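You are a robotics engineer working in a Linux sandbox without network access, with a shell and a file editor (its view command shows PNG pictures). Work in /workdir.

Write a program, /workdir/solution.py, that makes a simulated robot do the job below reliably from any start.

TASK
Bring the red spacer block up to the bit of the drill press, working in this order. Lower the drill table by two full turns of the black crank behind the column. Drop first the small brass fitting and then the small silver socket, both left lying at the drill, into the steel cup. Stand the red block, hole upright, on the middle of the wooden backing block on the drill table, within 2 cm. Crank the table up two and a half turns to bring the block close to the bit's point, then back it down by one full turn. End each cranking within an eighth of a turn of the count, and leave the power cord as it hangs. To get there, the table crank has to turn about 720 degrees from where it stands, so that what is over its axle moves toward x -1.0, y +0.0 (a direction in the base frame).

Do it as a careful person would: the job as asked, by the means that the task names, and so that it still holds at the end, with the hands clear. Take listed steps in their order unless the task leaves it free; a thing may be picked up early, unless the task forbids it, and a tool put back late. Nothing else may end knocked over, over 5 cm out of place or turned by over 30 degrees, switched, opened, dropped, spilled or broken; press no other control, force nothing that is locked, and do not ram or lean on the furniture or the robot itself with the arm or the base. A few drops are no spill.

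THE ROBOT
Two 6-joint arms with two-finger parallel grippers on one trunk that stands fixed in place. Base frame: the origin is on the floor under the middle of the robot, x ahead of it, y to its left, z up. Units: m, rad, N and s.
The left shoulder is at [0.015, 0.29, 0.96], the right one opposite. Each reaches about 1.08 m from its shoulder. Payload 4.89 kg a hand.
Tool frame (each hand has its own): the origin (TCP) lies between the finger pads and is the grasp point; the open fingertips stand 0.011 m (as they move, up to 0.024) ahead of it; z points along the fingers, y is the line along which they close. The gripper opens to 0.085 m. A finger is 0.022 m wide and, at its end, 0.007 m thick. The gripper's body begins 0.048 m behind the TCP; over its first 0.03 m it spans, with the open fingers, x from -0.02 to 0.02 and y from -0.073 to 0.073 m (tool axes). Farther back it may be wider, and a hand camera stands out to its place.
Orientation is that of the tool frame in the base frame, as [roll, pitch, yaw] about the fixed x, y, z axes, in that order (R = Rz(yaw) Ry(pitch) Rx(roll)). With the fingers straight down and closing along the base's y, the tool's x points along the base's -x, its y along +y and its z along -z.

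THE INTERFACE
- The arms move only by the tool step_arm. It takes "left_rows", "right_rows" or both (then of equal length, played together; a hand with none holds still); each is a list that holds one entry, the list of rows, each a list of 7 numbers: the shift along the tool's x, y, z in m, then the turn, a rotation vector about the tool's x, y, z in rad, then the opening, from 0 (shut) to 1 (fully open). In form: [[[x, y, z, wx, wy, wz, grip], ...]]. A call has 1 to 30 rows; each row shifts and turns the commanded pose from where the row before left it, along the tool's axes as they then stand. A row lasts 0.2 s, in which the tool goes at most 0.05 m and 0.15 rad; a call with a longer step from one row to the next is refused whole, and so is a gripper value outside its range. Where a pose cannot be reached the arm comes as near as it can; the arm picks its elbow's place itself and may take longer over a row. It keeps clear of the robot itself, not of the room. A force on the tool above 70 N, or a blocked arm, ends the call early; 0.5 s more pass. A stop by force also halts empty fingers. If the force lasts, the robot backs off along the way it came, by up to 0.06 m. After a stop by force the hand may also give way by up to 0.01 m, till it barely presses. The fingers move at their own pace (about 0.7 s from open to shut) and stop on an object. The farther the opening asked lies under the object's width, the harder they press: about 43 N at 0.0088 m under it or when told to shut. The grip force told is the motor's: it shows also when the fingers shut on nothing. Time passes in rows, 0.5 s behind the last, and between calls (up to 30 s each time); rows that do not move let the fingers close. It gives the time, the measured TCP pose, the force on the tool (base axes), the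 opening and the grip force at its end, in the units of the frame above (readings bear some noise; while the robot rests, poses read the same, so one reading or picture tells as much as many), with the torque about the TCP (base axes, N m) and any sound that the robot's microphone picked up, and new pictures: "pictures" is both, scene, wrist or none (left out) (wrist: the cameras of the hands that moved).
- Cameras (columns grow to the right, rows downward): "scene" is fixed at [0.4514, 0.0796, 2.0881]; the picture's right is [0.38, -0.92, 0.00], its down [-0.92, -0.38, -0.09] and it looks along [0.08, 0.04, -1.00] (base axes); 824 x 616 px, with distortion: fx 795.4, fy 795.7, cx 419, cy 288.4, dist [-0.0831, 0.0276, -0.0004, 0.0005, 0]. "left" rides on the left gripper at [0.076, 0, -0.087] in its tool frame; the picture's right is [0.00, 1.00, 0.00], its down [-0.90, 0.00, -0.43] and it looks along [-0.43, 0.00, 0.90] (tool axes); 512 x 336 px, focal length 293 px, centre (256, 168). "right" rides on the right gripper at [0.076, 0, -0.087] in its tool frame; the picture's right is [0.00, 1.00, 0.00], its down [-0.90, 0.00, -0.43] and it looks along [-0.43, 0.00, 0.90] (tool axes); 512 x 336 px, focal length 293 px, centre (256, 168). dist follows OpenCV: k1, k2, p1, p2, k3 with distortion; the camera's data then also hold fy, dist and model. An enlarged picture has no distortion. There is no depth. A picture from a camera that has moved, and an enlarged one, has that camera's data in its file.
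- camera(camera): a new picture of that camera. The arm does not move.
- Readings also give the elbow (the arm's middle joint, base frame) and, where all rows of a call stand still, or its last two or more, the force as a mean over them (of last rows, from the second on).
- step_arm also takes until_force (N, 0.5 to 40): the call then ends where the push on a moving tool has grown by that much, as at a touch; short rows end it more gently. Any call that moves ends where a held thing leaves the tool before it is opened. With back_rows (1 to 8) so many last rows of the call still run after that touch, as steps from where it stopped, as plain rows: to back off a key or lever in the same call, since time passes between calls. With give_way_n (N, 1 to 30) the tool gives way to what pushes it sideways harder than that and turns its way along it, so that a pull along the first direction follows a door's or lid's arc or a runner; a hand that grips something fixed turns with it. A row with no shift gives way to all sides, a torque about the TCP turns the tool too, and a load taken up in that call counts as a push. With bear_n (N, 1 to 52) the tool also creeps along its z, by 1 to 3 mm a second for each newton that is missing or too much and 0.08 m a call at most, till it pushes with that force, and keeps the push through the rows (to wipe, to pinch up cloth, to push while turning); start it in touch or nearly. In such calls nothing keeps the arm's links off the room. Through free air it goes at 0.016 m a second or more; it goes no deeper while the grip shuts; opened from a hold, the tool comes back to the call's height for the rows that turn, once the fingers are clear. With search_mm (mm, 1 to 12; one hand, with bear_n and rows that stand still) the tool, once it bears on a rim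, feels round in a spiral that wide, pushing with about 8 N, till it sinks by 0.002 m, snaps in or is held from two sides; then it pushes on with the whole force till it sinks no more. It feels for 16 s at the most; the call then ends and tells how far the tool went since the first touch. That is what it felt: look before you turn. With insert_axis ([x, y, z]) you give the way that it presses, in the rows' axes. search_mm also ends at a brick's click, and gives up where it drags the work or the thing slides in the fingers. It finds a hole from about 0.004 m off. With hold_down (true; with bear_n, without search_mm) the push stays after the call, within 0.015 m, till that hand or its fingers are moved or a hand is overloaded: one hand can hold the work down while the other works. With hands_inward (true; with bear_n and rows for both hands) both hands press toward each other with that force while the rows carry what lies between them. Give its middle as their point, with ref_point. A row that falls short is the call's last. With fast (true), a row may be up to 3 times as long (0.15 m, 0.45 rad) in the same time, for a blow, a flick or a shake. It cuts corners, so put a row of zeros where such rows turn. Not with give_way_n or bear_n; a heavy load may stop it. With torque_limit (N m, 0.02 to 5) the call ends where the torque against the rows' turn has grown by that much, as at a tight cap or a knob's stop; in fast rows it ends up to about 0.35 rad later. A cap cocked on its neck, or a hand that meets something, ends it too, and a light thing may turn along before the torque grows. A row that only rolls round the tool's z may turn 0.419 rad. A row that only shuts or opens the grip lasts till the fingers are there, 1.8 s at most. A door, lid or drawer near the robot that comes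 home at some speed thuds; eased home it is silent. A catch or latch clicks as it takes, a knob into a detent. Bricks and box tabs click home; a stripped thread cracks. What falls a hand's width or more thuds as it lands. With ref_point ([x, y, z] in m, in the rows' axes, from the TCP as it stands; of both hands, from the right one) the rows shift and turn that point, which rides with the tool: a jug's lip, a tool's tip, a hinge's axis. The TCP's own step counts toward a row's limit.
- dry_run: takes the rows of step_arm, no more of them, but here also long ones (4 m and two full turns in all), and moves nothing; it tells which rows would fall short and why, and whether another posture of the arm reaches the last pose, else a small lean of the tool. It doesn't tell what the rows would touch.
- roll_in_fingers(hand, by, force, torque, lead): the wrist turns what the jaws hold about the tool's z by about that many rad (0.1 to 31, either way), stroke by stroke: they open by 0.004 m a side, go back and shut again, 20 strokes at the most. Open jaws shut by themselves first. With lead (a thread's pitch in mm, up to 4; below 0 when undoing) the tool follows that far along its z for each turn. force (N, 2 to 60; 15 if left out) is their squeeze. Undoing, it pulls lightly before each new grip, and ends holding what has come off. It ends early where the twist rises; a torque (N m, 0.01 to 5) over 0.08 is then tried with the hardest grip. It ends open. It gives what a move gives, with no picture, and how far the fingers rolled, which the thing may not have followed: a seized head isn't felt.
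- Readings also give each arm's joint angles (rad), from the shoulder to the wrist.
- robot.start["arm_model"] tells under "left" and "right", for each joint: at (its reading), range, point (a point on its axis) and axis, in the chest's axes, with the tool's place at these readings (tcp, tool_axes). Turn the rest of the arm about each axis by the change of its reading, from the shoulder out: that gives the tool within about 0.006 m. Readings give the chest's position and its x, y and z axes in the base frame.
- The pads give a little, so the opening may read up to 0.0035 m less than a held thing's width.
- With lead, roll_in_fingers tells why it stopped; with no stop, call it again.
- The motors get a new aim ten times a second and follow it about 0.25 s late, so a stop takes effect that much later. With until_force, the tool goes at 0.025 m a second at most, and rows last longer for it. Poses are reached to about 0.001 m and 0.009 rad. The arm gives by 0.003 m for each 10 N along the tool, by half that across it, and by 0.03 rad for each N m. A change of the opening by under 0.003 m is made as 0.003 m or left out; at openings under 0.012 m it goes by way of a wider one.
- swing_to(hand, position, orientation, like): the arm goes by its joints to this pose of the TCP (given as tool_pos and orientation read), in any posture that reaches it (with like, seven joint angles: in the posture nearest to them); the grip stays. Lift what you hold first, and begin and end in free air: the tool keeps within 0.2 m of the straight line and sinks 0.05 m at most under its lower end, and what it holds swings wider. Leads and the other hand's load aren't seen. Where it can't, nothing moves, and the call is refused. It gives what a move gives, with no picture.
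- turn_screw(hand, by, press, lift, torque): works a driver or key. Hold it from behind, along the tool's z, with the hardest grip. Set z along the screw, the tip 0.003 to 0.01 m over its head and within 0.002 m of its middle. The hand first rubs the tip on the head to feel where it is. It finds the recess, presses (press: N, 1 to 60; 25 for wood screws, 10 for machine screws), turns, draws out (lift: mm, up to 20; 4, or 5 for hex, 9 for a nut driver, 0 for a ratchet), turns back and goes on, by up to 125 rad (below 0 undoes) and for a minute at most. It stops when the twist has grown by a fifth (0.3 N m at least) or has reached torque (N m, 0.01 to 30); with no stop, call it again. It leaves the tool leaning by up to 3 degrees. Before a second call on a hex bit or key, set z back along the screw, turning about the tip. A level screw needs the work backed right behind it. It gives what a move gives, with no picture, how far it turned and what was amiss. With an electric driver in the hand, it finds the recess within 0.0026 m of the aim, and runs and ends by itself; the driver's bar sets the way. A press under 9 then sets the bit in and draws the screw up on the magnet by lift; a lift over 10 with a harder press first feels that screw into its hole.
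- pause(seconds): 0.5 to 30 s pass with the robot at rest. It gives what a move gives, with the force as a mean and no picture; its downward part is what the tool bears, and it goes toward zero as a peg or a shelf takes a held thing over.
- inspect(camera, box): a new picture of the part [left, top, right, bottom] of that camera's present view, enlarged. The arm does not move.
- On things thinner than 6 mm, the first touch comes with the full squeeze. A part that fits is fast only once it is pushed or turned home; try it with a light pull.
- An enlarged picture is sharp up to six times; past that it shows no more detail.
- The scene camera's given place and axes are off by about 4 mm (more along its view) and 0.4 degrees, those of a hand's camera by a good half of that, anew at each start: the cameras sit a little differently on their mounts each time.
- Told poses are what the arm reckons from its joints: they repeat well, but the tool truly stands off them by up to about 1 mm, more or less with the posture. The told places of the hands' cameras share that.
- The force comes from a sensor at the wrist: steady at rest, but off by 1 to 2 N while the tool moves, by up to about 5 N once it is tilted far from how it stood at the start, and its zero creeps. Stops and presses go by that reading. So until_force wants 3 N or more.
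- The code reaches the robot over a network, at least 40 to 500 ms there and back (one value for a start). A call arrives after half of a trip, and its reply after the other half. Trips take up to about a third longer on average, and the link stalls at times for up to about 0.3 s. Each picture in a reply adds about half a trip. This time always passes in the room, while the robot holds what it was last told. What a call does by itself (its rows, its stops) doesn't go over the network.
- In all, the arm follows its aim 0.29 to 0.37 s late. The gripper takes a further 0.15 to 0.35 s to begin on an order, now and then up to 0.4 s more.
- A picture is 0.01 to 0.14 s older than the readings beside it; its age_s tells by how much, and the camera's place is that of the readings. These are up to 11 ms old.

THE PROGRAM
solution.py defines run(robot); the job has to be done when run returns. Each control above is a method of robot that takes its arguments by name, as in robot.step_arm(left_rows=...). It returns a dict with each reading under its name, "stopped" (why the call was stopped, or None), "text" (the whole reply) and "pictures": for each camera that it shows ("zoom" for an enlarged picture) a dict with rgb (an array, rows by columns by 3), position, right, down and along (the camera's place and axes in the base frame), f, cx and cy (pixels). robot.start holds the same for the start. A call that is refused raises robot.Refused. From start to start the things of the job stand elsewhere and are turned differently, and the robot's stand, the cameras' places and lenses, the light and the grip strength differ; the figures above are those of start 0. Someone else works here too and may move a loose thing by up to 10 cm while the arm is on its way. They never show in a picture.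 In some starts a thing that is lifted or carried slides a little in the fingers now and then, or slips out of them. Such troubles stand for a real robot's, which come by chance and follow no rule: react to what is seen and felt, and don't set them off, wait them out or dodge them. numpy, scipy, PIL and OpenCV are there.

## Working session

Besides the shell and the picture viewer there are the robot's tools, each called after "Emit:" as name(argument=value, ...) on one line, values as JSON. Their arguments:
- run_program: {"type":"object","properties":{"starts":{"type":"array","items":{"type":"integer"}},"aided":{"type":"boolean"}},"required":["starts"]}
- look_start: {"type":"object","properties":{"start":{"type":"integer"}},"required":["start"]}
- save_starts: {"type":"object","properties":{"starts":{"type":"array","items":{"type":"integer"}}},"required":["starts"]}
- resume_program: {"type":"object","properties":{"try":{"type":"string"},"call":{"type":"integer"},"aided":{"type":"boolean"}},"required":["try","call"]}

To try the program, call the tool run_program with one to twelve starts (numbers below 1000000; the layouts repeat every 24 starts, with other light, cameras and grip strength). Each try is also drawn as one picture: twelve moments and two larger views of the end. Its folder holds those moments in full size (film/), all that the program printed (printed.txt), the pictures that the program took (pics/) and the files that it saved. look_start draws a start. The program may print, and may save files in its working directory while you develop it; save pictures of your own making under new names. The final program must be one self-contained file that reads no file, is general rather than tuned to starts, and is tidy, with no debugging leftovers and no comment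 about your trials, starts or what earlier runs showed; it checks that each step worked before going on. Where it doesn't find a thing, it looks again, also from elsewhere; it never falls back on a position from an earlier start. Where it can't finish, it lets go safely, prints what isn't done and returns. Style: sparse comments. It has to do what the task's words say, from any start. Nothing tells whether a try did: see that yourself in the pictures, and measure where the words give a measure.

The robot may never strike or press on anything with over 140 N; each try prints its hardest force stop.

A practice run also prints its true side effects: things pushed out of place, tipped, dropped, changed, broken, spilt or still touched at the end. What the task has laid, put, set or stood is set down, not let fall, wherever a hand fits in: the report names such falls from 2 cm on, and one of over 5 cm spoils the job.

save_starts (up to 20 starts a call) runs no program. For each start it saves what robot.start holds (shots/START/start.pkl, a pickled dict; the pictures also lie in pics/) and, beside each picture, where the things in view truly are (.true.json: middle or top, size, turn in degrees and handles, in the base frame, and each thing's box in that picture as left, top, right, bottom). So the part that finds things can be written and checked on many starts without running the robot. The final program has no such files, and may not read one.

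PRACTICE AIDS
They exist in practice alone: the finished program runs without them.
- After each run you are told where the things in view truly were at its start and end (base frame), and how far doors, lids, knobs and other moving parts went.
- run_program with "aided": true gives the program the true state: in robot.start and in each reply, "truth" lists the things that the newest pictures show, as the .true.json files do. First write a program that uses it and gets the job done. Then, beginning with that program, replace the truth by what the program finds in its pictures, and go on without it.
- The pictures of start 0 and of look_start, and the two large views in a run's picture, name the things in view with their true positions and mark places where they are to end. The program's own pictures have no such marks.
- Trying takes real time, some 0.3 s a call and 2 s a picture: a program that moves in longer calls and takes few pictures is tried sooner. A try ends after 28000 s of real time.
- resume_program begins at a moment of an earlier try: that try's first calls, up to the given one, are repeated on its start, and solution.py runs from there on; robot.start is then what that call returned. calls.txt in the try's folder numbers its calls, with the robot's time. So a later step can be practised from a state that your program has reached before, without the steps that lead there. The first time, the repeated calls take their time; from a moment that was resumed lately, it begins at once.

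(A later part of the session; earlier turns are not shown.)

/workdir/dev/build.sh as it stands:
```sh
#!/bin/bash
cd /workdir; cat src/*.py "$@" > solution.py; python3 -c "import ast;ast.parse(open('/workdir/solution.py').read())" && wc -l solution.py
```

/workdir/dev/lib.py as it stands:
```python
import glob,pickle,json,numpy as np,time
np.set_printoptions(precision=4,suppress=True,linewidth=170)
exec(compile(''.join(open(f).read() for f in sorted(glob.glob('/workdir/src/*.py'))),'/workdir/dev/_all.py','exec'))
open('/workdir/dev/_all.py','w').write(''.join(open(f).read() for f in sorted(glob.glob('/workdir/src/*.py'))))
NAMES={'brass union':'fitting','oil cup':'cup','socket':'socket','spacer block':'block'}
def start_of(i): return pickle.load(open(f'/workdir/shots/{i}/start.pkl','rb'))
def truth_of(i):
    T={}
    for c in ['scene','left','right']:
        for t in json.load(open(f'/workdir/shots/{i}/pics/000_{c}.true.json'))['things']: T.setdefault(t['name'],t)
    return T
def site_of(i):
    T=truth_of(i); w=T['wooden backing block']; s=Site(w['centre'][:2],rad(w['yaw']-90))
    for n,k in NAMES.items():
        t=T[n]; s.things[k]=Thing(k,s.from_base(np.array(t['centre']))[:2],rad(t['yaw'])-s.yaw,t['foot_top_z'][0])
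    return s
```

```bash
cd /workdir; cat src/50_pictures.py src/55_things.py; awk 'length>120{print FILENAME": "FNR}' src/*.py
```

```text
def blur(image, sigma):
    return cv2.GaussianBlur(image, (0, 0), sigma)


def disc(radius):
    return cv2.getStructuringElement(cv2.MORPH_ELLIPSE, (2 * radius + 1,) * 2)


def sample(image, uv):
    """The image at pixel places of any shape; nan outside it."""
    points = np.ascontiguousarray(uv, np.float32).reshape(-1, 2)
    rows = np.pad(points, ((0, -len(points) % 512), (0, 0))).reshape(-1, 512, 2)
    values = cv2.remap(image, rows, None, cv2.INTER_LINEAR, borderValue=(np.nan,) * 4)
    return values.reshape(-1, *image.shape[2:])[:len(points)].reshape(uv.shape[:-1] + image.shape[2:])


def wood_box(level):
    half = (np.array(SIZES['wood']) - 0.001) * (0.5, 0.5, 0)
    return UP * (TABLE_TOP + level) - half, UP * (WOOD_TOP + level) + half


def outline(low, high, eye, spacing=0.008):
    """Points on the outline of a box as seen from `eye`, and the edges' directions."""
    points, directions = [], []
    for axis, sides in itertools.product(range(3), itertools.product((0, 1), repeat=2)):
        others = [k for k in range(3) if k != axis]
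        facing = [eye[k] > high[k] if side else eye[k] < low[k] for k, side in zip(others, sides)]
        if facing[0] != facing[1]:
            along = np.arange(low[axis] + spacing / 2, high[axis] - spacing / 4, spacing)
            edge = np.outer(along, np.eye(3)[axis])
            edge[:, others] = [(low, high)[side][k] for k, side in zip(others, sides)]
            points.append(edge)
            directions.append(np.tile(np.eye(3)[axis], (len(edge), 1)))
    return np.concatenate(points), np.concatenate(directions)


class View:
    """A picture and its camera, which `settle` places in the drill's frame."""

    def __init__(self, picture, camera, level, arm=None):
        rgb = picture['rgb']
        self.camera, self.level = camera, level
        self.f, self.middle = picture['f'], np.array([picture['cx'], picture['cy']])
        if 'dist' in picture:
            lenses = [np.array([[self.f, 0, self.middle[0]], [0, fy, self.middle[1]], [0, 0, 1]])
                      for fy in (picture['fy'], self.f)]
            rgb = cv2.undistort(rgb, lenses[0], np.array(picture['dist'], float), None, lenses[1])
        self.rgb = blur(rgb.astype(np.float32), 0.6)
        self.log = np.log(self.rgb + 10)
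        self.yellow = self.rgb[..., :2].min(-1) - self.rgb[..., 2]
        self.eye = np.array(picture['position'])
        self.axes = np.array([picture[k] for k in ('right', 'down', 'along')]).T
        self.told = self.eye, self.axes, self.f
        self.fingers = np.zeros(rgb.shape[:2], bool)
        if arm is not None:
            balls = gripper_balls(arm.width)
            balls = balls[balls[:, 2] > -0.09]
            self.fingers = self.ball_mask(arm.pose[0] + balls[:, :3] @ arm.pose[1].T, balls[:, 3] + 0.004)
        self.marks = None

    def settle(self, site, mount):
        """`mount` holds the camera's shift, its turn and the error of its focal length."""
        position, axes, f = self.told
        self.eye = site.from_base(position + axes @ mount[:3])
        self.axes = site.axes.T @ axes @ Rotation.from_rotvec(mount[3:6]).as_matrix()
        self.f = f * (1 + mount[6])

    def depth(self, p):
        return np.maximum((p - self.eye) @ self.axes[:, 2], 0.01)

    def project(self, p):
        return self.middle + self.f * ((p - self.eye) @ self.axes[:, :2]) / self.depth(p)[..., None]

    def normals(self, p, directions):
        step = self.project(p + 0.001 * directions) - self.project(p)
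        return step[..., ::-1] * (1, -1) / (length(step)[..., None] + 1e-9)

    def on_plane(self, uv, z):
        ray = self.axes @ np.r_[(uv - self.middle) / self.f, 1]
        return self.eye + ray * (z - self.eye[2]) / ray[2]

    def ball_mask(self, centres, radii):
        mask = np.zeros(self.rgb.shape[:2], np.uint8)
        for uv, depth, radius in zip(self.project(centres), self.depth(centres), radii):
            if depth > 0.03:
                cv2.circle(mask, uv.round().astype(int).tolist(), int(self.f * radius / depth + 1), 1, -1)
        return mask > 0

    def hull_mask(self, points, grow=0):
        """Where a convex body shows, widened by `grow` pixels."""
        ahead = (points - self.eye) @ self.axes[:, 2] - 0.015
        front, back = points[ahead > 0], points[ahead <= 0]
        shares = ahead[ahead > 0, None] / (ahead[ahead > 0, None] - ahead[ahead <= 0])
        cuts = front[:, None] + shares[..., None] * (back - front[:, None])
        mask = np.zeros(self.rgb.shape[:2], np.uint8)
        if len(front):
            uv = self.project(np.concatenate([front, cuts.reshape(-1, 3)]))
            cv2.fillConvexPoly(mask, cv2.convexHull((8 * uv).round().astype(np.int32)), 1, shift=3)
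        return (cv2.dilate if grow > 0 else cv2.erode)(mask, disc(abs(grow))) > 0

    def wood_top(self):
        return self.hull_mask(corners(*wood_box(self.level))[1::2], -3)

    def wood_outline(self):
        """Points on the backing block's outline, their pixels and the outward normals there."""
        low, high = wood_box(self.level)
        points, directions = outline(low, high, self.eye)
        uv, normals = self.project(points), self.normals(points, directions)
        outward = np.sign(((uv - self.project((low + high) / 2)) * normals).sum(-1))
        return points, uv, normals * outward[:, None]

    def mark_wood(self, reach):
        """Find the outline within `reach` pixels of where it is expected; gives the share that was found."""
        points, uv, normals = self.wood_outline()
        top = WOOD_TOP + self.level
        sides = ((uv - self.project(np.c_[points[:, :2], np.full(len(points), top)])) * normals).sum(-1)
        inward = np.where(points[:, 2] < top - 0.001, np.minimum(reach, sides - 4), reach)
        steps = np.arange(-reach - 3, reach + 3.1, 0.5)
        signal = np.where(self.fingers, np.nan, self.yellow + 0.3 * self.rgb[..., 1]).astype(np.float32)
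        profile = sample(signal, uv[:, None] + steps[:, None] * normals[:, None])
        fall = ndimage.gaussian_filter1d(-np.gradient(profile, axis=1), 1.5, axis=1, mode='nearest')
        steps = steps[6:-6]
        fall = np.nan_to_num(fall)[:, 6:-6] * (steps >= -inward[:, None])
        best, strength = steps[fall.argmax(1)], fall.max(1)
        peak = np.clip(fall - 0.5 * strength[:, None], 0, None) * (np.abs(steps - best[:, None]) < 2)
        offsets = peak @ steps / (peak.sum(1) + 1e-9)
        plain = inward > 1.5
        strong = strength > max(0.25 * np.percentile(strength, 75), 0.7)
        good = plain & strong & (best > 0.5 - inward) & (best < reach)
        self.marks = points[good], (uv + offsets[:, None] * normals)[good], normals[good]
        return good.sum() / plain.sum()

    def misfits(self):
        """Distances (m) of the marks from the outline."""
        points, uv, normals = self.marks
        return ((self.project(points) - uv) * normals).sum(-1) * self.depth(points) / self.f


def find_wood(view):
    """(quality, xy, yaw) of the backing block in the overhead picture, in the base frame."""
    yellow = blur(view.yellow, 2.0)
    red = view.rgb[..., 0] > 2 * view.rgb[..., 1:].max(-1) + 10
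    near_red = ndimage.distance_transform_edt(~ndimage.binary_opening(red, iterations=3)) < 150
    top = np.percentile(yellow[near_red], 97) if near_red.any() else np.inf
    labels, count = ndimage.label(yellow > 0.65 * top)
    sizes = ndimage.sum(near_red, labels, np.arange(1, count + 1))
    shifts = np.stack(np.meshgrid(*[np.arange(-60, 61, 3)] * 2), -1).reshape(-1, 1, 2)
    signal = np.clip(yellow / top, 0.3, 0.75).astype(np.float32) / 0.45
    best = 0.0, None, None
    for label in np.argsort(-sizes)[:2] + 1:
        middle = np.array(ndimage.center_of_mass(labels == label))[::-1]
        view.eye, view.axes, _ = view.told
        xy = view.on_plane(middle, WOOD_TOP)[:2]
        for yaw in np.arctan2(xy[1], xy[0]) + rad(np.arange(-90, 90, 3)):
            site = Site(xy, yaw)
            view.settle(site, np.zeros(7))
            points, uv, normals = view.wood_outline()
            weights = np.where(points[:, 0] > 0.075, 0.3, 1.0)
            steps = np.nan_to_num(sample(signal, uv + shifts - 4 * normals) - sample(signal, uv + shifts + 4 * normals))
            scores = steps @ weights / weights.sum()
            if scores.max() > best[0]:
                found = site.to_base(view.on_plane(middle + shifts[scores.argmax(), 0], WOOD_TOP))
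                best = scores.max(), found[:2], yaw
    return best


class Calibration:
    """Fits the drill's place and the errors of the hand cameras' mounts to the backing block's outline."""

    CAMERAS = ('left', 'right')
    SPREADS = np.repeat([0.002, 0.0035, 0.01], [3, 3, 1])

    def __init__(self, site):
        self.site, self.views, self.mounts = site, [], np.zeros((2, 7))

    def settle(self, view):
        view.settle(self.site, self.mounts[self.CAMERAS.index(view.camera)])

    def align(self):
        """Search widely for the place that suits all pictures."""
        shifts = np.array(list(itertools.product(*[np.arange(-0.04, 0.041, 0.002)] * 2, [0.0])))
        turns = rad(np.arange(-4, 5))
        scores = 0.0
        for view in self.views:
            self.settle(view)
            points, _, normals = view.wood_outline()
            top = view.hull_mask(corners(*wood_box(view.level)))
            signal = np.clip(blur(view.yellow, 1.5) / np.median(view.yellow[top]), 0.2, 0.6)
            uv = view.project(shifts[:, None, None] + points @ turn_about(2, -turns))
            scores += np.nansum(sample(signal, uv - 3 * normals) - sample(signal, uv + 3 * normals), -1)
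        shift, turn = np.unravel_index(scores.argmax(), scores.shape)
        self.site.place(self.site.to_base(shifts[shift])[:2], self.site.yaw + turns[turn])

    def solve(self, softness):
        def residuals(x):
            self.site.place(x[:2], x[2])
            self.mounts = x[3:].reshape(2, 7)
            parts = [(self.mounts / self.SPREADS).ravel()]
            for view in self.views:
                self.settle(view)
                misfits = view.misfits() / softness
                parts.append(np.sign(misfits) * np.sqrt(np.log1p(misfits ** 2)) * softness / 0.002)
            return np.concatenate(parts)

        start = np.r_[self.site.origin[:2], self.site.yaw, self.mounts.ravel()]
        residuals(optimize.least_squares(residuals, start, x_scale=0.002, max_nfev=12).x)

    def add(self, view):
        """Take a picture into the fit; the first ones may move the drill far."""
        self.views.append(view)
        if len(self.views) <= 3:
            self.align()
        for reach in (8, 3):
            for kept in self.views:
                self.settle(kept)
                kept.mark_wood(reach)
            self.solve(reach * 0.0002)

    def fits(self):
        return len(self.views) >= 3 and np.median([view.mark_wood(3) for view in self.views]) > 0.55


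def post_vertices(xy, radius, bottom, top):
    return np.concatenate([radius * ring(12) + (*xy, z) for z in (bottom, top)])


def machine_mask(view):
    """Where the fingers, the bit and the chuck show."""
    posts = [view.hull_mask(post_vertices(*post), 3) for post in Site.POSTS[:2]]
    return view.fingers | posts[0] | posts[1]


def glitter(view, covered):
    """Evidence of faceted metal on the backing block or the table, from -1 to 1; 0 where it can't be told."""
    low, high = wood_box(view.level)
    box, table = corners(low, high), corners((*TABLE_LOW, low[2]), (*TABLE_HIGH, low[2]))
    covered = covered | view.hull_mask(post_vertices(COLUMN, 0.064, low[2] - 0.01, low[2]), 3) & ~view.hull_mask(box)
    wood = view.hull_mask(box) & ~covered
    known = wood | view.hull_mask(table, -3) & ~covered
    lines = [box] + [corners((*a, low[2]), (*b, low[2])) for a, b in SLOTS]
    smooth = view.wood_top() | ~np.any([view.hull_mask(body, 4) for body in lines], 0)

    colour = blur(np.dstack([view.log[..., 1], 1.5 * (view.log[..., 1] - view.log[..., 2])]), 0.7)
    down, right = np.gradient(colour, axis=(0, 1))
    slope = np.hypot(length(down), length(right))
    limit = np.full(slope.shape, np.inf, np.float32)
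    for face in (wood, known & ~wood):
        limit[face] = max(0.035, 4 * np.median(slope[face])) if face.any() else 0
    gap = disc(int(np.clip(0.005 * view.f / length(view.eye - UP * high[2]), 4, 9)))

    # The machine's own edges run along x or y, so near them only a change along both counts.
    offsets = np.dstack(np.meshgrid(*map(np.arange, slope.shape[::-1]))) - view.middle
    changes = []
    for axis in view.axes[:2]:
        way = view.f * axis[:2] - offsets * axis[2]
        change = length(right * way[..., :1] + down * way[..., 1:]) / (length(way) + 1e-9)
        changes.append(cv2.morphologyEx((change / limit).astype(np.float32), cv2.MORPH_CLOSE, gap))
    busy = cv2.morphologyEx(np.where(smooth, slope / limit, np.minimum(*changes)), cv2.MORPH_CLOSE, gap)
    return np.where(known, np.clip(2.5 * (busy - 1), -1, 1), 0).astype(np.float32)


def redness(view, covered):
    """Evidence of the red block, from -1 to 1."""
    red = np.clip((view.log[..., 0] - view.log[..., 1:].max(-1) - 0.45) / 0.2, -1, 1)
    red = cv2.morphologyEx(red, cv2.MORPH_CLOSE, disc(3))
    wood = view.hull_mask(corners(*wood_box(view.level)))
    return np.maximum(red, np.select([covered, wood], [0, -0.4], -1)).astype(np.float32)


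class Evidence:
    """How well a thing's outline covers what speaks for it in several views."""

    def __init__(self, views, fields, margin):
        self.views, self.margin = views, margin
        self.fields = [blur(field, 1.0) for field in fields]
        self.sums = [np.cumsum(np.pad(field, (1, 2)), 1) for field in self.fields]

    def cover(self, thing):
        """The evidence within the outline and the outline's area, summed over the views (m^2)."""
        total, shares = np.zeros(2), (np.arange(32) + 0.5) / 32
        for view, sums in zip(self.views, self.sums):
            hull = cv2.convexHull(view.project(thing.vertices(view.level, self.margin)).astype(np.float32))[:, 0]
            u, v = np.roll(hull, -hull[:, 1].argmin(), 0)[np.r_[:len(hull), 0]].T
            k, height = v.argmax(), np.ptp(v)
            rows = v[0] + height * shares
            ends = np.sort([np.interp(rows, v[:k + 1], u[:k + 1]), np.interp(rows, v[k:][::-1], u[k:][::-1])], 0)
            values = sample(sums, np.clip(np.dstack([ends + 0.5, [rows + 1] * 2]), 0, np.array(sums.shape[::-1]) - 2))
            scale = view.depth(thing.centre(view.level)) / view.f
            total += np.diff([values, ends], axis=1).mean((1, 2)) * height * scale ** 2
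        return total

    def seeds(self, height, count):
        """The likeliest places for something of that height."""
        xy, foot = table_grid(0.003)
        scores = sum(np.nan_to_num(sample(blur(field, 4), view.project(np.c_[xy, foot + view.level + height / 2])))
                     for view, field in zip(self.views, self.fields))
        for _ in range(count):
            k = scores.argmax()
            yield xy[k], foot[k]
            scores[length(xy - xy[k]) < 0.016] = -np.inf

    def fit(self, thing):
        """(quality, thing) after a local fit."""
        def moved(x):
            return replace(thing, xy=x[:2], yaw=x[2] / 0.015)

        start = np.r_[thing.xy, 0.015 * thing.yaw]
        best = optimize.minimize(lambda x: -self.cover(moved(x))[0], start, method='Nelder-Mead',
                                 options={'initial_simplex': start + 0.004 * np.eye(4, 3), 'xatol': 2e-4, 'fatol': 1})
        return -best.fun, moved(best.x)

    def search(self, kind, tipped=False, count=5):
        """Fits at the likeliest places, the best first."""
        found = []
        for xy, foot in self.seeds(Thing(kind, None, tipped=tipped).size[2], count):
            turned = [Thing(kind, xy, yaw, foot, tipped) for yaw in np.arange(8) * np.pi / 8]
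            found.append(self.fit(max(turned, key=lambda thing: self.cover(thing)[0])))
        return sorted(found, key=lambda fit: -fit[0])


def table_grid(spacing):
    """Places all over the table and the height of what a thing would stand on there."""
    xy = np.stack(np.meshgrid(*map(np.arange, TABLE_LOW, TABLE_HIGH, (spacing,) * 2)), -1).reshape(-1, 2)
    return xy, foot_at(xy)


class Edges:
    """Tells how clearly a picture has edges along given lines."""

    def __init__(self, view, softness):
        self.view = view
        down, right = np.gradient(view.log, axis=(0, 1))
        self.tensor = blur(np.stack([right * right, right * down, down * down], -1).mean(2), softness)
        self.floor = max(0.02, 2 * np.sqrt(np.median(self.tensor[..., 0] + self.tensor[..., 2])))
        self.tensor[view.fingers] = np.nan

    def along(self, points, directions):
        """From -1 to 1 for each point; nan where it isn't seen."""
        xx, xy, yy = np.moveaxis(sample(self.tensor, self.view.project(points)), -1, 0)
        x, y = np.moveaxis(self.view.normals(points, directions), -1, 0)
        return ((xx - yy) * (x * x - y * y) + 4 * xy * x * y) / (xx + yy + self.floor ** 2)


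def cup_edges(edges, xy, foot):
    """How well the rim and the flanks of a cup at each place show, for each point on them."""
    view, height = edges.view, SIZES['cup'][2]
    base = np.c_[xy, foot + view.level][:, None]
    out = ring(32)
    parts = [edges.along(base + height * UP + CUP_RIM * out, np.cross(UP, out))]
    toward = view.eye - base
    flare = (CUP_RIM - CUP_FOOT) / height
    turn = np.arccos(np.clip((CUP_FOOT + flare * toward[..., 2]) / length(toward[..., :2]), -1, 1))
    for side in (-1, 1):
        out = flat(np.arctan2(toward[..., 1], toward[..., 0]) + side * turn)
        rise = UP + flare * out
        parts.append(edges.along(base + CUP_FOOT * out + np.linspace(0.005, 0.065, 8)[:, None] * rise, rise))
    return np.concatenate(parts, 1)


def find_cup(views):
    """The cup by its rim and flanks, or None."""
    xy, foot = table_grid(0.003)
    free = (foot == WOOD_TOP) | (np.abs(xy) > np.array(SIZES['wood'][:2]) / 2 + 0.028).any(1)
    k = sum(np.nansum(cup_edges(Edges(view, 2.0), xy[free], foot[free]), 1) for view in views).argmax()
    xy, foot = xy[free][k] + list(itertools.product(np.linspace(-0.005, 0.005, 21), repeat=2)), foot[free][k]
    marks = np.concatenate([cup_edges(Edges(view, 1.2), xy, np.full(len(xy), foot)) for view in views], 1)
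    k = np.nansum(marks, 1).argmax()
    found = np.nansum(marks[k]) > 0.5 * max(np.isfinite(marks[k]).sum(), 40)
    return Thing('cup', xy[k], 0.0, foot) if found else None


def evidence_for(kind, views, things):
    """Evidence of the block or of a metal part, blind where larger things may hide it."""
    field, margin, larger = (redness, 0.0, ['cup']) if kind == 'block' else (glitter, 0.0015, ['cup', 'block'])
    fields = []
    for view in views:
        hidden = [view.hull_mask(things[name].vertices(view.level), 5) for name in larger if name in things]
        fields.append(field(view, np.any([machine_mask(view), *hidden], 0)))
    return Evidence(views, fields, margin)


def find_block(evidence):
    total, block = max((evidence.search('block', tipped, 2)[0] for tipped in (False, True)), key=lambda fit: fit[0])
    return block if total > 0.2 * evidence.cover(block)[1] else None


def brassiness(views, thing):
    """From 0 for steel to 1 for brass, by how much redder than the wood the thing looks."""
    tints = []
    for view in views:
        red = view.log[..., 0] - view.log[..., 1]
        inside = view.hull_mask(thing.vertices(view.level), -1) & ~view.fingers & (view.rgb.max(-1) < 240)
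        tints += list(red[inside] - np.median(red[view.wood_top() & ~view.fingers]))
    return np.clip((np.median(tints) - 0.008) / 0.018, 0, 1) if tints else 0.5


def find_parts(evidence, wanted):
    """The fitting and the socket as they best explain the glitter together; either may be None."""
    choices = []
    for kind, brass in (('fitting', 1), ('socket', 0)):
        weight = 1.0 if kind in wanted else 0.55
        choices.append([(weight * total * (1 - abs(brassiness(evidence.views, thing) - brass) / 2), thing)
                        for total, thing in evidence.search(kind) if weight * total > 0.2 * evidence.cover(thing)[1]]
                       + [(0.0, None)])

    def explained(pair):
        (a, fitting), (b, socket) = pair
        if fitting is None or socket is None:
            return a + b
        offset = (socket.xy - fitting.xy) @ turn_about(2, fitting.yaw)[:2, :2]
        return a + b if np.hypot(max(abs(offset[0]) - 0.016, 0), offset[1]) > 0.014 else 0.0

    return [thing for _, thing in max(itertools.product(*choices), key=explained)]


def find_things(views, wanted):
    """The loose things on the table by their names."""
    things = {}

    def keep(*found):
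        things.update({thing.kind: thing for thing in found if thing})

    keep(find_cup(views))
    keep(find_block(evidence_for('block', views, things)))
    keep(*find_parts(evidence_for('socket', views, things), wanted))
    return things


def is_gone(view, things, name):
    """Whether the picture shows that a thing isn't where it was taken to be."""
    thing = things[name]
    if name == 'cup':
        wood, body = view.wood_top() & ~machine_mask(view), thing.vertices(view.level)
        inside, outside = view.yellow[wood & view.hull_mask(body, -3)], view.yellow[wood & ~view.hull_mask(body, 3)]
        return min(len(inside), len(outside)) > 300 and (inside > 0.8 * np.percentile(outside, 60)).mean() > 0.2
    evidence = evidence_for(name, [view], things)
    total, area = evidence.cover(thing)
    best, fitted = evidence.fit(thing)
    return total < -0.3 * area or (best - total > 0.4 * area and 0.008 < length(fitted.xy - thing.xy) < 0.03)


def find_handle(view, site, spread):
    """The crank's angle by the flanks and the end of its handle, or None; the expected angle is favoured."""
    edges = Edges(view, 1.2)
    changes = rad(np.arange(-spread, spread + 1))
    slack = np.array(list(itertools.product(np.linspace(-0.003, 0.003, 7), repeat=2))) @ view.axes[:, :2].T
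    along = np.array([0.0, 1, 0])
    end = ((site.handle(site.crank + changes) * (1, 0, 1) + HANDLE_END * along)[:, None] + slack)[..., None, :]
    out = np.roll(ring(12), 2, 1)
    parts = [edges.along(end + HANDLE_RADIUS * out, np.cross(along, out))]
    side = np.cross(along, view.eye - end)
    for sign in (-1, 1):
        flank = end + sign * HANDLE_RADIUS * side / length(side)[..., None]
        parts.append(edges.along(flank - np.linspace(0.005, 0.06, 10)[:, None] * along, along))
    scores = np.nan_to_num(np.concatenate(parts, -1)).mean(-1).max(1)
    best = (scores - np.minimum(0.6 * np.abs(changes), 0.15)).argmax()
    return site.crank + changes[best] if scores[best] > 0.42 else None
```

```bash
cd /workdir; cat dev/trace.py
```

```text
import pickle, time, traceback
LOG, TEXT, EV = [], [], []
_shoot, _repeat, _stroke, _survey, _run = Eyes.shoot, Job.repeat, Job.stroke, Eyes.survey, run


class Spy:
    def __init__(self, robot):
        self.r = robot

    def __getattr__(self, k):
        f = getattr(self.r, k)
        if k not in ('step_arm', 'camera', 'dry_run', 'inspect', 'pause'):
            return f

        def call(**kw):
            reply = f(**kw)
            self.last = reply
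            TEXT.append((k, kw, {a: b for a, b in reply.items() if a not in ('pictures', 'truth')}))
            return reply
        return call


def shoot(self, arm):
    view = _shoot(self, arm)
    label = traceback.extract_stack()[-3 if traceback.extract_stack()[-2].name == 'views' else -2].name
    LOG.append(dict(label=label, camera=arm.name, arm=arm.name, picture=dict(self.mover.robot.last['pictures'][arm.name]),
                    crank=self.site.crank, pose=arm.pose, width=arm.width, call=len(TEXT),
                    site=(self.site.origin[:2], self.site.yaw, self.calibration.mounts.copy()),
                    things={k: (t.xy, t.yaw, t.foot, t.tipped) for k, t in self.site.things.items()}))
    return view


def repeat(self, step, *arguments):
    def spy(*a):
        try:
            return step(*a)
        except Blocked as e:
            print(f'#{len(TEXT)} {step.__name__}{list(a)}: {str(e)[:70]}')
            raise
    _repeat(self, spy, *arguments)
    if step.__name__ in ('stand_block', 'check_end'):
        print(step.__name__, 'miss %.0f' % (1000 * self.block_miss()), end='; ')


def stroke(self, strokes, pitch, goal):
    before = self.site.crank
    _stroke(self, strokes, pitch, goal)
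    a = strokes.hand.arm.name
    EV.append([len(TEXT), np.degrees(before), np.degrees(self.site.crank)] + [length(TEXT[k][2][a + '_contact_force']) for k in (-3, -2, -1)])


def survey(self, wanted):
    n = len(LOG)
    _survey(self, wanted)
    if len(LOG) - n != 3 or set(self.site.things) - {'wood'} != wanted:
        print(f'#{len(TEXT)} survey {len(LOG) - n} views', sorted(set(self.site.things) - {'wood'} ^ wanted))


Eyes.shoot, Job.repeat, Job.stroke, Eyes.survey = shoot, repeat, stroke, survey


def run(robot):
    try:
        _run(Spy(robot))
    except Exception:
        print(' | '.join(l.strip()[-40:] for l in traceback.format_exc().splitlines() if 'File' in l)[-200:], traceback.format_exc().splitlines()[-1][:200])
    if EV:
        print('strokes', len(EV), 'maxF', np.max(EV, 0)[3:].round(0))
    pickle.dump((TEXT, EV), open('text.pkl', 'wb'))
    pickle.dump(LOG, open('log.pkl', 'wb'))
```

```bash
cd /workdir; dev/build.sh dev/trace.py; (OMP_NUM_THREADS=1 nohup python3 dev/mc4.py "[51,64,68,5,12,34,37,47,55,58,59,87,90,63,66,98,105,108,118,131]" > dev/mc4_c.txt 2>&1 &)
```

```text
1857 solution.py
```

Emit:
run_program(starts=[339,342,348,357,358,352,359,345,353,338,346,354])

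```text
start 339: the program ran to its end; ended at 806 s after 342 calls; force stops 0; side effects: none; picture: runs/018_start339/film.png
truly, at the start (base frame, m): table crank middle [0.804, 0.355, 1.013], turned to -0.0 degrees (shut -2160.0, open 720.0); brass union middle [0.853, -0.01, 1.138], turned -2.0 degrees; oil cup middle [0.857, 0.061, 1.169], turned 61.0 degrees; socket middle [0.8, -0.017, 1.145], turned -10.0 degrees; spacer block middle [0.695, 0.039, 1.106], turned 90.0 degrees; wooden backing block middle [0.82, 0.01, 1.112], turned 90.0 degrees
truly, at the end (base frame, m): table crank middle [0.803, 0.355, 1.12], turned to -180.8 degrees (shut -2160.0, open 720.0); brass union middle [0.86, 0.062, 1.135], turned -79.0 degrees; oil cup middle [0.857, 0.061, 1.162], turned 62.0 degrees; spacer block middle [0.817, 0.01, 1.136], turned 122.0 degrees; wooden backing block middle [0.82, 0.01, 1.105], turned 90.0 degrees
truly, parts that move: table crank turns from -2160 (shut) to 720 (open) degrees: -0 at the start, -719 to 177.1 on the way, -180.8 at the end; drill chuck turns from 0 (shut) to 360 (open) degrees: 0 at the start, 0 to 0 on the way, 0 at the end; drill table slides from -90 (shut) to 30 (open) mm: -0 at the start, -30 to 7.4 on the way, -7.5 at the end; drill feed handle turns from 0 (shut) to 150 (open) degrees: -0 at the start, -0 to -0 on the way, -0 at the end
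stand_block miss 1; check_end miss 1; strokes 48 maxF [ 8. 19.  3.]

start 342: the program ran to its end; ended at 870 s after 340 calls; force stops 0; side effects: none; picture: runs/018_start342/film.png
truly, at the start (base frame, m): table crank middle [0.704, 0.355, 1.013], turned to -0.0 degrees (shut -2160.0, open 720.0); brass union middle [0.713, -0.045, 1.138], turned 37.0 degrees; oil cup middle [0.739, 0.062, 1.169], turned 103.0 degrees; socket middle [0.665, 0.03, 1.145], turned -180.0 degrees; spacer block middle [0.595, 0.039, 1.106], turned 90.0 degrees; wooden backing block middle [0.72, 0.01, 1.112], turned 90.0 degrees; drill chuck middle [0.724, 0.009, 1.331], turned to 0.0 degrees (shut 0.0, open 360.0)
truly, at the end (base frame, m): table crank middle [0.703, 0.355, 1.12], turned to -180.5 degrees (shut -2160.0, open 720.0); brass union middle [0.742, 0.061, 1.135], turned -4.0 degrees; oil cup middle [0.739, 0.062, 1.162], turned 103.0 degrees; socket middle [0.742, 0.06, 1.155], turned 164.0 degrees; spacer block middle [0.714, 0.001, 1.136], turned 151.0 degrees; wooden backing block middle [0.72, 0.01, 1.105], turned 90.0 degrees
truly, parts that move: table crank turns from -2160 (shut) to 720 (open) degrees: -0 at the start, -721 to 177.9 on the way, -180.5 at the end; drill chuck turns from 0 (shut) to 360 (open) degrees: 0 at the start, 0 to 0 on the way, 0 at the end; drill table slides from -90 (shut) to 30 (open) mm: -0 at the start, -30 to 7.4 on the way, -7.5 at the end; belt guard lid turns from 0 (shut) to 100 (open) degrees: -0 at the start, -0 to -0 on the way, -0 at the end; drill feed handle turns from 0 (shut) to 150 (open) degrees: -0 at the start, -0 to -0 on the way, -0 at the end
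stand_block miss 10; check_end miss 10; strokes 48 maxF [ 8. 19.  4.]

start 348: the program ran to its end; ended at 899 s after 348 calls; force stops 0; side effects: none; picture: runs/018_start348/film.png
truly, at the start (base frame, m): table crank middle [0.704, 0.355, 1.013], turned to -0.0 degrees (shut -2160.0, open 720.0); brass union middle [0.664, -0.029, 1.138], turned 40.0 degrees; oil cup middle [0.736, 0.068, 1.169], turned 173.0 degrees; socket middle [0.665, 0.03, 1.145], turned -180.0 degrees; spacer block middle [0.595, 0.039, 1.106], turned 90.0 degrees; wooden backing block middle [0.72, 0.01, 1.112], turned 90.0 degrees; drill chuck middle [0.724, 0.009, 1.331], turned to 0.0 degrees (shut 0.0, open 360.0)
truly, at the end (base frame, m): table crank middle [0.703, 0.355, 1.12], turned to -180.4 degrees (shut -2160.0, open 720.0); brass union middle [0.738, 0.076, 1.135], turned -8.0 degrees; oil cup middle [0.737, 0.067, 1.162], turned 174.0 degrees; socket middle [0.732, 0.058, 1.14], turned -127.0 degrees; spacer block middle [0.715, 0.005, 1.136], turned 136.0 degrees; wooden backing block middle [0.72, 0.01, 1.105], turned 90.0 degrees
truly, parts that move: table crank turns from -2160 (shut) to 720 (open) degrees: -0 at the start, -718.9 to 178 on the way, -180.4 at the end; drill chuck turns from 0 (shut) to 360 (open) degrees: 0 at the start, 0 to 0 on the way, 0 at the end; drill table slides from -90 (shut) to 30 (open) mm: -0 at the start, -30 to 7.4 on the way, -7.5 at the end; drill feed handle turns from 0 (shut) to 150 (open) degrees: -0 at the start, -0 to -0 on the way, -0 at the end
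stand_block miss 7; check_end miss 7; strokes 48 maxF [ 7. 17.  4.]

start 357: the program ran to its end; ended at 835 s after 313 calls; force stops 0; side effects: none; picture: runs/018_start357/film.png
truly, at the start (base frame, m): table crank middle [0.754, 0.305, 1.013], turned to -0.0 degrees (shut -2160.0, open 720.0); brass union middle [0.827, -0.087, 1.138], turned -134.0 degrees; oil cup middle [0.822, 0.035, 1.169], turned 90.0 degrees; socket middle [0.74, -0.016, 1.145], turned -123.0 degrees; spacer block middle [0.645, -0.011, 1.106], turned 90.0 degrees; wooden backing block middle [0.77, -0.04, 1.112], turned 90.0 degrees; drill chuck middle [0.774, -0.041, 1.331], turned to 0.0 degrees (shut 0.0, open 360.0)
truly, at the end (base frame, m): table crank middle [0.752, 0.305, 1.12], turned to -181.6 degrees (shut -2160.0, open 720.0); brass union middle [0.82, 0.024, 1.135], turned -180.0 degrees; oil cup middle [0.819, 0.031, 1.162], turned 88.0 degrees; socket middle [0.818, 0.041, 1.138], turned -99.0 degrees; spacer block middle [0.77, -0.039, 1.136], turned 95.0 degrees; wooden backing block middle [0.77, -0.04, 1.105], turned 90.0 degrees
truly, parts that move: table crank turns from -2160 (shut) to 720 (open) degrees: -0 at the start, -719 to 176 on the way, -181.6 at the end; drill chuck turns from 0 (shut) to 360 (open) degrees: 0 at the start, 0 to 0 on the way, 0 at the end; drill table slides from -90 (shut) to 30 (open) mm: -0 at the start, -30 to 7.3 on the way, -7.6 at the end; drill feed handle turns from 0 (shut) to 150 (open) degrees: -0 at the start, -0 to -0 on the way, -0 at the end
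stand_block miss 2; check_end miss 2; strokes 37 maxF [16. 21.  3.]

start 358: the program ran to its end; ended at 949 s after 371 calls; force stops 0; side effects: none; picture: runs/018_start358/film.png
truly, at the start (base frame, m): table crank middle [0.804, 0.305, 1.013], turned to -0.0 degrees (shut -2160.0, open 720.0); brass union middle [0.877, 0.046, 1.138], turned 158.0 degrees; oil cup middle [0.836, -0.056, 1.169], turned -119.0 degrees; socket middle [0.752, -0.108, 1.145], turned -110.0 degrees; spacer block middle [0.695, -0.011, 1.106], turned 90.0 degrees; wooden backing block middle [0.82, -0.04, 1.112], turned 90.0 degrees
truly, at the end (base frame, m): table crank middle [0.803, 0.305, 1.12], turned to -180.5 degrees (shut -2160.0, open 720.0); brass union middle [0.86, -0.081, 1.135], turned -132.0 degrees; oil cup middle [0.859, -0.079, 1.162], turned -119.0 degrees; socket middle [0.855, -0.088, 1.152], turned -62.0 degrees; spacer block middle [0.815, -0.034, 1.136], turned 47.0 degrees; wooden backing block middle [0.82, -0.04, 1.105], turned 90.0 degrees
truly, parts that move: table crank turns from -2160 (shut) to 720 (open) degrees: -0 at the start, -719.9 to 177.7 on the way, -180.5 at the end; drill chuck turns from 0 (shut) to 360 (open) degrees: 0 at the start, 0 to 0 on the way, 0 at the end; drill table slides from -90 (shut) to 30 (open) mm: -0 at the start, -30 to 7.4 on the way, -7.5 at the end; drill feed handle turns from 0 (shut) to 150 (open) degrees: -0 at the start, -0 to -0 on the way, -0 at the end
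stand_block miss 7; check_end miss 7; strokes 49 maxF [11. 20. 10.]

start 352: the program ran to its end; ended at 985 s after 396 calls; force stops 0; side effects: none; picture: runs/018_start352/film.png
truly, at the start (base frame, m): table crank middle [0.247, 1.173, 1.013], turned to -0.0 degrees (shut -2160.0, open 720.0); brass union middle [0.554, 0.968, 1.138], turned -61.0 degrees; oil cup middle [0.485, 1.022, 1.169], turned -118.0 degrees; socket middle [0.457, 0.89, 1.145], turned 173.0 degrees; spacer block middle [0.393, 0.872, 1.106], turned 135.0 degrees; wooden backing block middle [0.502, 0.94, 1.112], turned 135.0 degrees
truly, at the end (base frame, m): table crank middle [0.248, 1.174, 1.12], turned to -178.6 degrees (shut -2160.0, open 720.0); brass union middle [0.492, 1.016, 1.135], turned -133.0 degrees; oil cup middle [0.485, 1.022, 1.162], turned -119.0 degrees; socket middle [0.479, 1.03, 1.142], turned 155.0 degrees; spacer block middle [0.503, 0.941, 1.137], turned 135.0 degrees; wooden backing block middle [0.502, 0.94, 1.105], turned 135.0 degrees
truly, parts that move: table crank turns from -2160 (shut) to 720 (open) degrees: -0 at the start, -722.4 to 176.6 on the way, -178.6 at the end; drill chuck turns from 0 (shut) to 360 (open) degrees: 0 at the start, 0 to 0 on the way, 0 at the end; drill quill slides from 0 (shut) to 90 (open) mm: -0 at the start, -0 to -0 on the way, -0 at the end; drill feed handle turns from 0 (shut) to 150 (open) degrees: -0 at the start, -0 to -0 on the way, -0 at the end; drill table slides from -90 (shut) to 30 (open) mm: -0 at the start, -30.1 to 7.4 on the way, -7.4 at the end; belt guard lid turns from 0 (shut) to 100 (open) degrees: -0 at the start, -0 to -0 on the way, -0 at the end
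stand_block miss 2; check_end miss 2; strokes 77 maxF [ 8. 20.  3.]

start 359: the program ran to its end; ended at 1233 s after 465 calls; force stops 0; side effects: none; picture: runs/018_start359/film.png
truly, at the start (base frame, m): table crank middle [0.714, -0.282, 1.013], turned to -0.0 degrees (shut -2160.0, open 720.0); brass union middle [0.478, -0.522, 1.138], turned 17.0 degrees; oil cup middle [0.571, -0.521, 1.169], turned 45.0 degrees; socket middle [0.434, -0.556, 1.145], turned 104.0 degrees; spacer block middle [0.413, -0.429, 1.106], turned 45.0 degrees; wooden backing block middle [0.481, -0.538, 1.112], turned 45.0 degrees; drill chuck middle [0.483, -0.541, 1.331], turned to 0.0 degrees (shut 0.0, open 360.0)
truly, at the end (base frame, m): table crank middle [0.714, -0.282, 1.12], turned to -179.6 degrees (shut -2160.0, open 720.0); oil cup middle [0.571, -0.521, 1.162], turned 45.0 degrees; socket middle [0.573, -0.525, 1.155], turned 103.0 degrees; spacer block middle [0.481, -0.536, 1.137], turned 46.0 degrees; wooden backing block middle [0.481, -0.538, 1.105], turned 45.0 degrees
truly, parts that move: table crank turns from -2160 (shut) to 720 (open) degrees: -0 at the start, -719.8 to 174.4 on the way, -179.6 at the end; drill chuck turns from 0 (shut) to 360 (open) degrees: 0 at the start, 0 to 0 on the way, 0 at the end; drill table slides from -90 (shut) to 30 (open) mm: -0 at the start, -30 to 7.3 on the way, -7.5 at the end; drill feed handle turns from 0 (shut) to 150 (open) degrees: -0 at the start, -0 to -0 on the way, -0 at the end
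#186 drop_in_cup['socket']: the cup has been moved
stand_block miss 2; check_end miss 2; strokes 77 maxF [ 7. 18.  4.]

start 345: the program ran to its end; ended at 838 s after 348 calls; force stops 0; side effects: none; picture: runs/018_start345/film.png
truly, at the start (base frame, m): table crank middle [0.704, 0.355, 1.013], turned to -0.0 degrees (shut -2160.0, open 720.0); brass union middle [0.773, 0.003, 1.138], turned 79.0 degrees; oil cup middle [0.734, 0.077, 1.169], turned -93.0 degrees; socket middle [0.691, -0.055, 1.145], turned 103.0 degrees; spacer block middle [0.595, 0.039, 1.106], turned 90.0 degrees; wooden backing block middle [0.72, 0.01, 1.112], turned 90.0 degrees; drill chuck middle [0.724, 0.009, 1.331], turned to 0.0 degrees (shut 0.0, open 360.0)
truly, at the end (base frame, m): table crank middle [0.703, 0.355, 1.12], turned to -181.3 degrees (shut -2160.0, open 720.0); brass union middle [0.733, 0.076, 1.135], turned -16.0 degrees; oil cup middle [0.734, 0.077, 1.162], turned -93.0 degrees; socket middle [0.723, 0.08, 1.151], turned 100.0 degrees; spacer block middle [0.72, 0.009, 1.136], turned 136.0 degrees; wooden backing block middle [0.72, 0.01, 1.105], turned 90.0 degrees
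truly, parts that move: table crank turns from -2160 (shut) to 720 (open) degrees: -0 at the start, -719.8 to 177.2 on the way, -181.3 at the end; drill chuck turns from 0 (shut) to 360 (open) degrees: 0 at the start, 0 to 0 on the way, 0 at the end; drill table slides from -90 (shut) to 30 (open) mm: -0 at the start, -30 to 7.4 on the way, -7.6 at the end; drill feed handle turns from 0 (shut) to 150 (open) degrees: -0 at the start, -0 to -0 on the way, -0 at the end
stand_block miss 1; check_end miss 1; strokes 49 maxF [ 9. 19.  3.]

start 353: the program ran to its end; ended at 970 s after 330 calls; force stops 0; side effects: block tipped; picture: runs/018_start353/film.png
truly, at the start (base frame, m): table crank middle [0.754, 0.305, 1.013], turned to -0.0 degrees (shut -2160.0, open 720.0); brass union middle [0.741, -0.047, 1.138], turned -73.0 degrees; oil cup middle [0.822, 0.035, 1.169], turned 90.0 degrees; socket middle [0.792, -0.076, 1.145], turned 161.0 degrees; spacer block middle [0.645, -0.011, 1.106], turned 90.0 degrees; wooden backing block middle [0.77, -0.04, 1.112], turned 90.0 degrees; drill chuck middle [0.774, -0.041, 1.331], turned to 0.0 degrees (shut 0.0, open 360.0); drill quill middle [0.788, -0.048, 1.441], slid to -0.0 (shut 0.0, open 0.09)
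truly, at the end (base frame, m): table crank middle [0.753, 0.305, 1.12], turned to -180.7 degrees (shut -2160.0, open 720.0); brass union middle [0.822, 0.025, 1.135], turned 1.0 degrees; oil cup middle [0.821, 0.032, 1.162], turned 90.0 degrees; socket middle [0.819, 0.042, 1.138], turned -108.0 degrees; spacer block middle [0.769, -0.039, 1.136], turned 59.0 degrees; wooden backing block middle [0.77, -0.04, 1.105], turned 90.0 degrees
truly, parts that move: table crank turns from -2160 (shut) to 720 (open) degrees: -0 at the start, -720 to 177.4 on the way, -180.7 at the end; drill chuck turns from 0 (shut) to 360 (open) degrees: 0 at the start, 0 to 0 on the way, 0 at the end; drill quill slides from 0 (shut) to 90 (open) mm: -0 at the start, -0 to -0 on the way, -0 at the end; drill table slides from -90 (shut) to 30 (open) mm: -0 at the start, -30 to 7.4 on the way, -7.5 at the end; drill feed handle turns from 0 (shut) to 150 (open) degrees: -0 at the start, -0 to -0 on the way, -0 at the end
#161 stand_block[]: stopped in row 16 (left hand): the held thing left the tool; the comma
stand_block miss 0; check_end miss 1; strokes 37 maxF [10. 23.  3.]

start 338: the program ran to its end; ended at 835 s after 352 calls; force stops 0; side effects: none; picture: runs/018_start338/film.png
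truly, at the start (base frame, m): table crank middle [0.804, 0.305, 1.013], turned to -0.0 degrees (shut -2160.0, open 720.0); brass union middle [0.793, -0.033, 1.138], turned -11.0 degrees; oil cup middle [0.872, 0.035, 1.169], turned 90.0 degrees; socket middle [0.807, 0.01, 1.145], turned 93.0 degrees; spacer block middle [0.695, -0.011, 1.106], turned 90.0 degrees; wooden backing block middle [0.82, -0.04, 1.112], turned 90.0 degrees; drill chuck middle [0.824, -0.041, 1.331], turned to 0.0 degrees (shut 0.0, open 360.0)
truly, at the end (base frame, m): table crank middle [0.803, 0.305, 1.12], turned to -180.7 degrees (shut -2160.0, open 720.0); oil cup middle [0.872, 0.035, 1.162], turned 90.0 degrees; socket middle [0.883, 0.036, 1.153], turned 107.0 degrees; spacer block middle [0.819, -0.039, 1.136], turned 92.0 degrees; wooden backing block middle [0.82, -0.04, 1.105], turned 90.0 degrees
truly, parts that move: table crank turns from -2160 (shut) to 720 (open) degrees: -0 at the start, -719 to 177.3 on the way, -180.7 at the end; drill chuck turns from 0 (shut) to 360 (open) degrees: 0 at the start, 0 to 0 on the way, 0 at the end; drill table slides from -90 (shut) to 30 (open) mm: -0 at the start, -30 to 7.4 on the way, -7.5 at the end; drill feed handle turns from 0 (shut) to 150 (open) degrees: -0 at the start, -0 to -0 on the way, -0 at the end
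stand_block miss 1; check_end miss 1; strokes 48 maxF [10. 23.  6.]

start 346: the program ran to its end; ended at 812 s after 335 calls; force stops 0; side effects: none; picture: runs/018_start346/film.png
truly, at the start (base frame, m): table crank middle [0.704, 0.305, 1.013], turned to -0.0 degrees (shut -2160.0, open 720.0); brass union middle [0.69, -0.029, 1.138], turned -121.0 degrees; oil cup middle [0.769, -0.01, 1.169], turned -95.0 degrees; socket middle [0.735, -0.089, 1.145], turned 59.0 degrees; spacer block middle [0.595, -0.011, 1.106], turned 90.0 degrees; wooden backing block middle [0.72, -0.04, 1.112], turned 90.0 degrees; drill chuck middle [0.724, -0.041, 1.331], turned to 0.0 degrees (shut 0.0, open 360.0)
truly, at the end (base frame, m): table crank middle [0.703, 0.305, 1.12], turned to -180.8 degrees (shut -2160.0, open 720.0); brass union middle [0.772, -0.013, 1.135], turned -112.0 degrees; oil cup middle [0.769, -0.011, 1.162], turned -94.0 degrees; socket middle [0.781, -0.02, 1.153], turned 1.0 degrees; spacer block middle [0.717, -0.043, 1.136], turned 121.0 degrees; wooden backing block middle [0.72, -0.04, 1.105], turned 90.0 degrees
truly, parts that move: table crank turns from -2160 (shut) to 720 (open) degrees: -0 at the start, -719.2 to 176.5 on the way, -180.8 at the end; drill chuck turns from 0 (shut) to 360 (open) degrees: 0 at the start, 0 to 0 on the way, 0 at the end; drill table slides from -90 (shut) to 30 (open) mm: -0 at the start, -30 to 7.4 on the way, -7.5 at the end; drill feed handle turns from 0 (shut) to 150 (open) degrees: -0 at the start, -0 to -0 on the way, -0 at the end
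stand_block miss 3; check_end miss 4; strokes 48 maxF [12. 20.  7.]

start 354: the program ran to its end; ended at 876 s after 386 calls; force stops 0; side effects: none; picture: runs/018_start354/film.png
truly, at the start (base frame, m): table crank middle [0.654, 0.305, 1.013], turned to -0.0 degrees (shut -2160.0, open 720.0); brass union middle [0.617, -0.072, 1.138], turned 33.0 degrees; oil cup middle [0.711, -0.09, 1.169], turned -66.0 degrees; socket middle [0.636, -0.117, 1.145], turned 25.0 degrees; spacer block middle [0.545, -0.011, 1.106], turned 90.0 degrees; wooden backing block middle [0.67, -0.04, 1.112], turned 90.0 degrees; drill chuck middle [0.674, -0.041, 1.331], turned to 0.0 degrees (shut 0.0, open 360.0)
truly, at the end (base frame, m): table crank middle [0.653, 0.305, 1.12], turned to -180.9 degrees (shut -2160.0, open 720.0); oil cup middle [0.711, -0.09, 1.162], turned -67.0 degrees; spacer block middle [0.671, -0.039, 1.136], turned 61.0 degrees; wooden backing block middle [0.67, -0.04, 1.105], turned 90.0 degrees
truly, parts that move: table crank turns from -2160 (shut) to 720 (open) degrees: -0 at the start, -719.9 to 177.4 on the way, -180.9 at the end; drill chuck turns from 0 (shut) to 360 (open) degrees: 0 at the start, 0 to 0 on the way, 0 at the end; drill table slides from -90 (shut) to 30 (open) mm: -0 at the start, -30 to 7.4 on the way, -7.5 at the end; belt guard lid turns from 0 (shut) to 100 (open) degrees: -0 at the start, -0 to -0 on the way, -0 at the end; drill feed handle turns from 0 (shut) to 150 (open) degrees: -0 at the start, -0 to -0 on the way, -0 at the end
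stand_block miss 2; check_end miss 2; strokes 69 maxF [ 8. 22.  3.]
```

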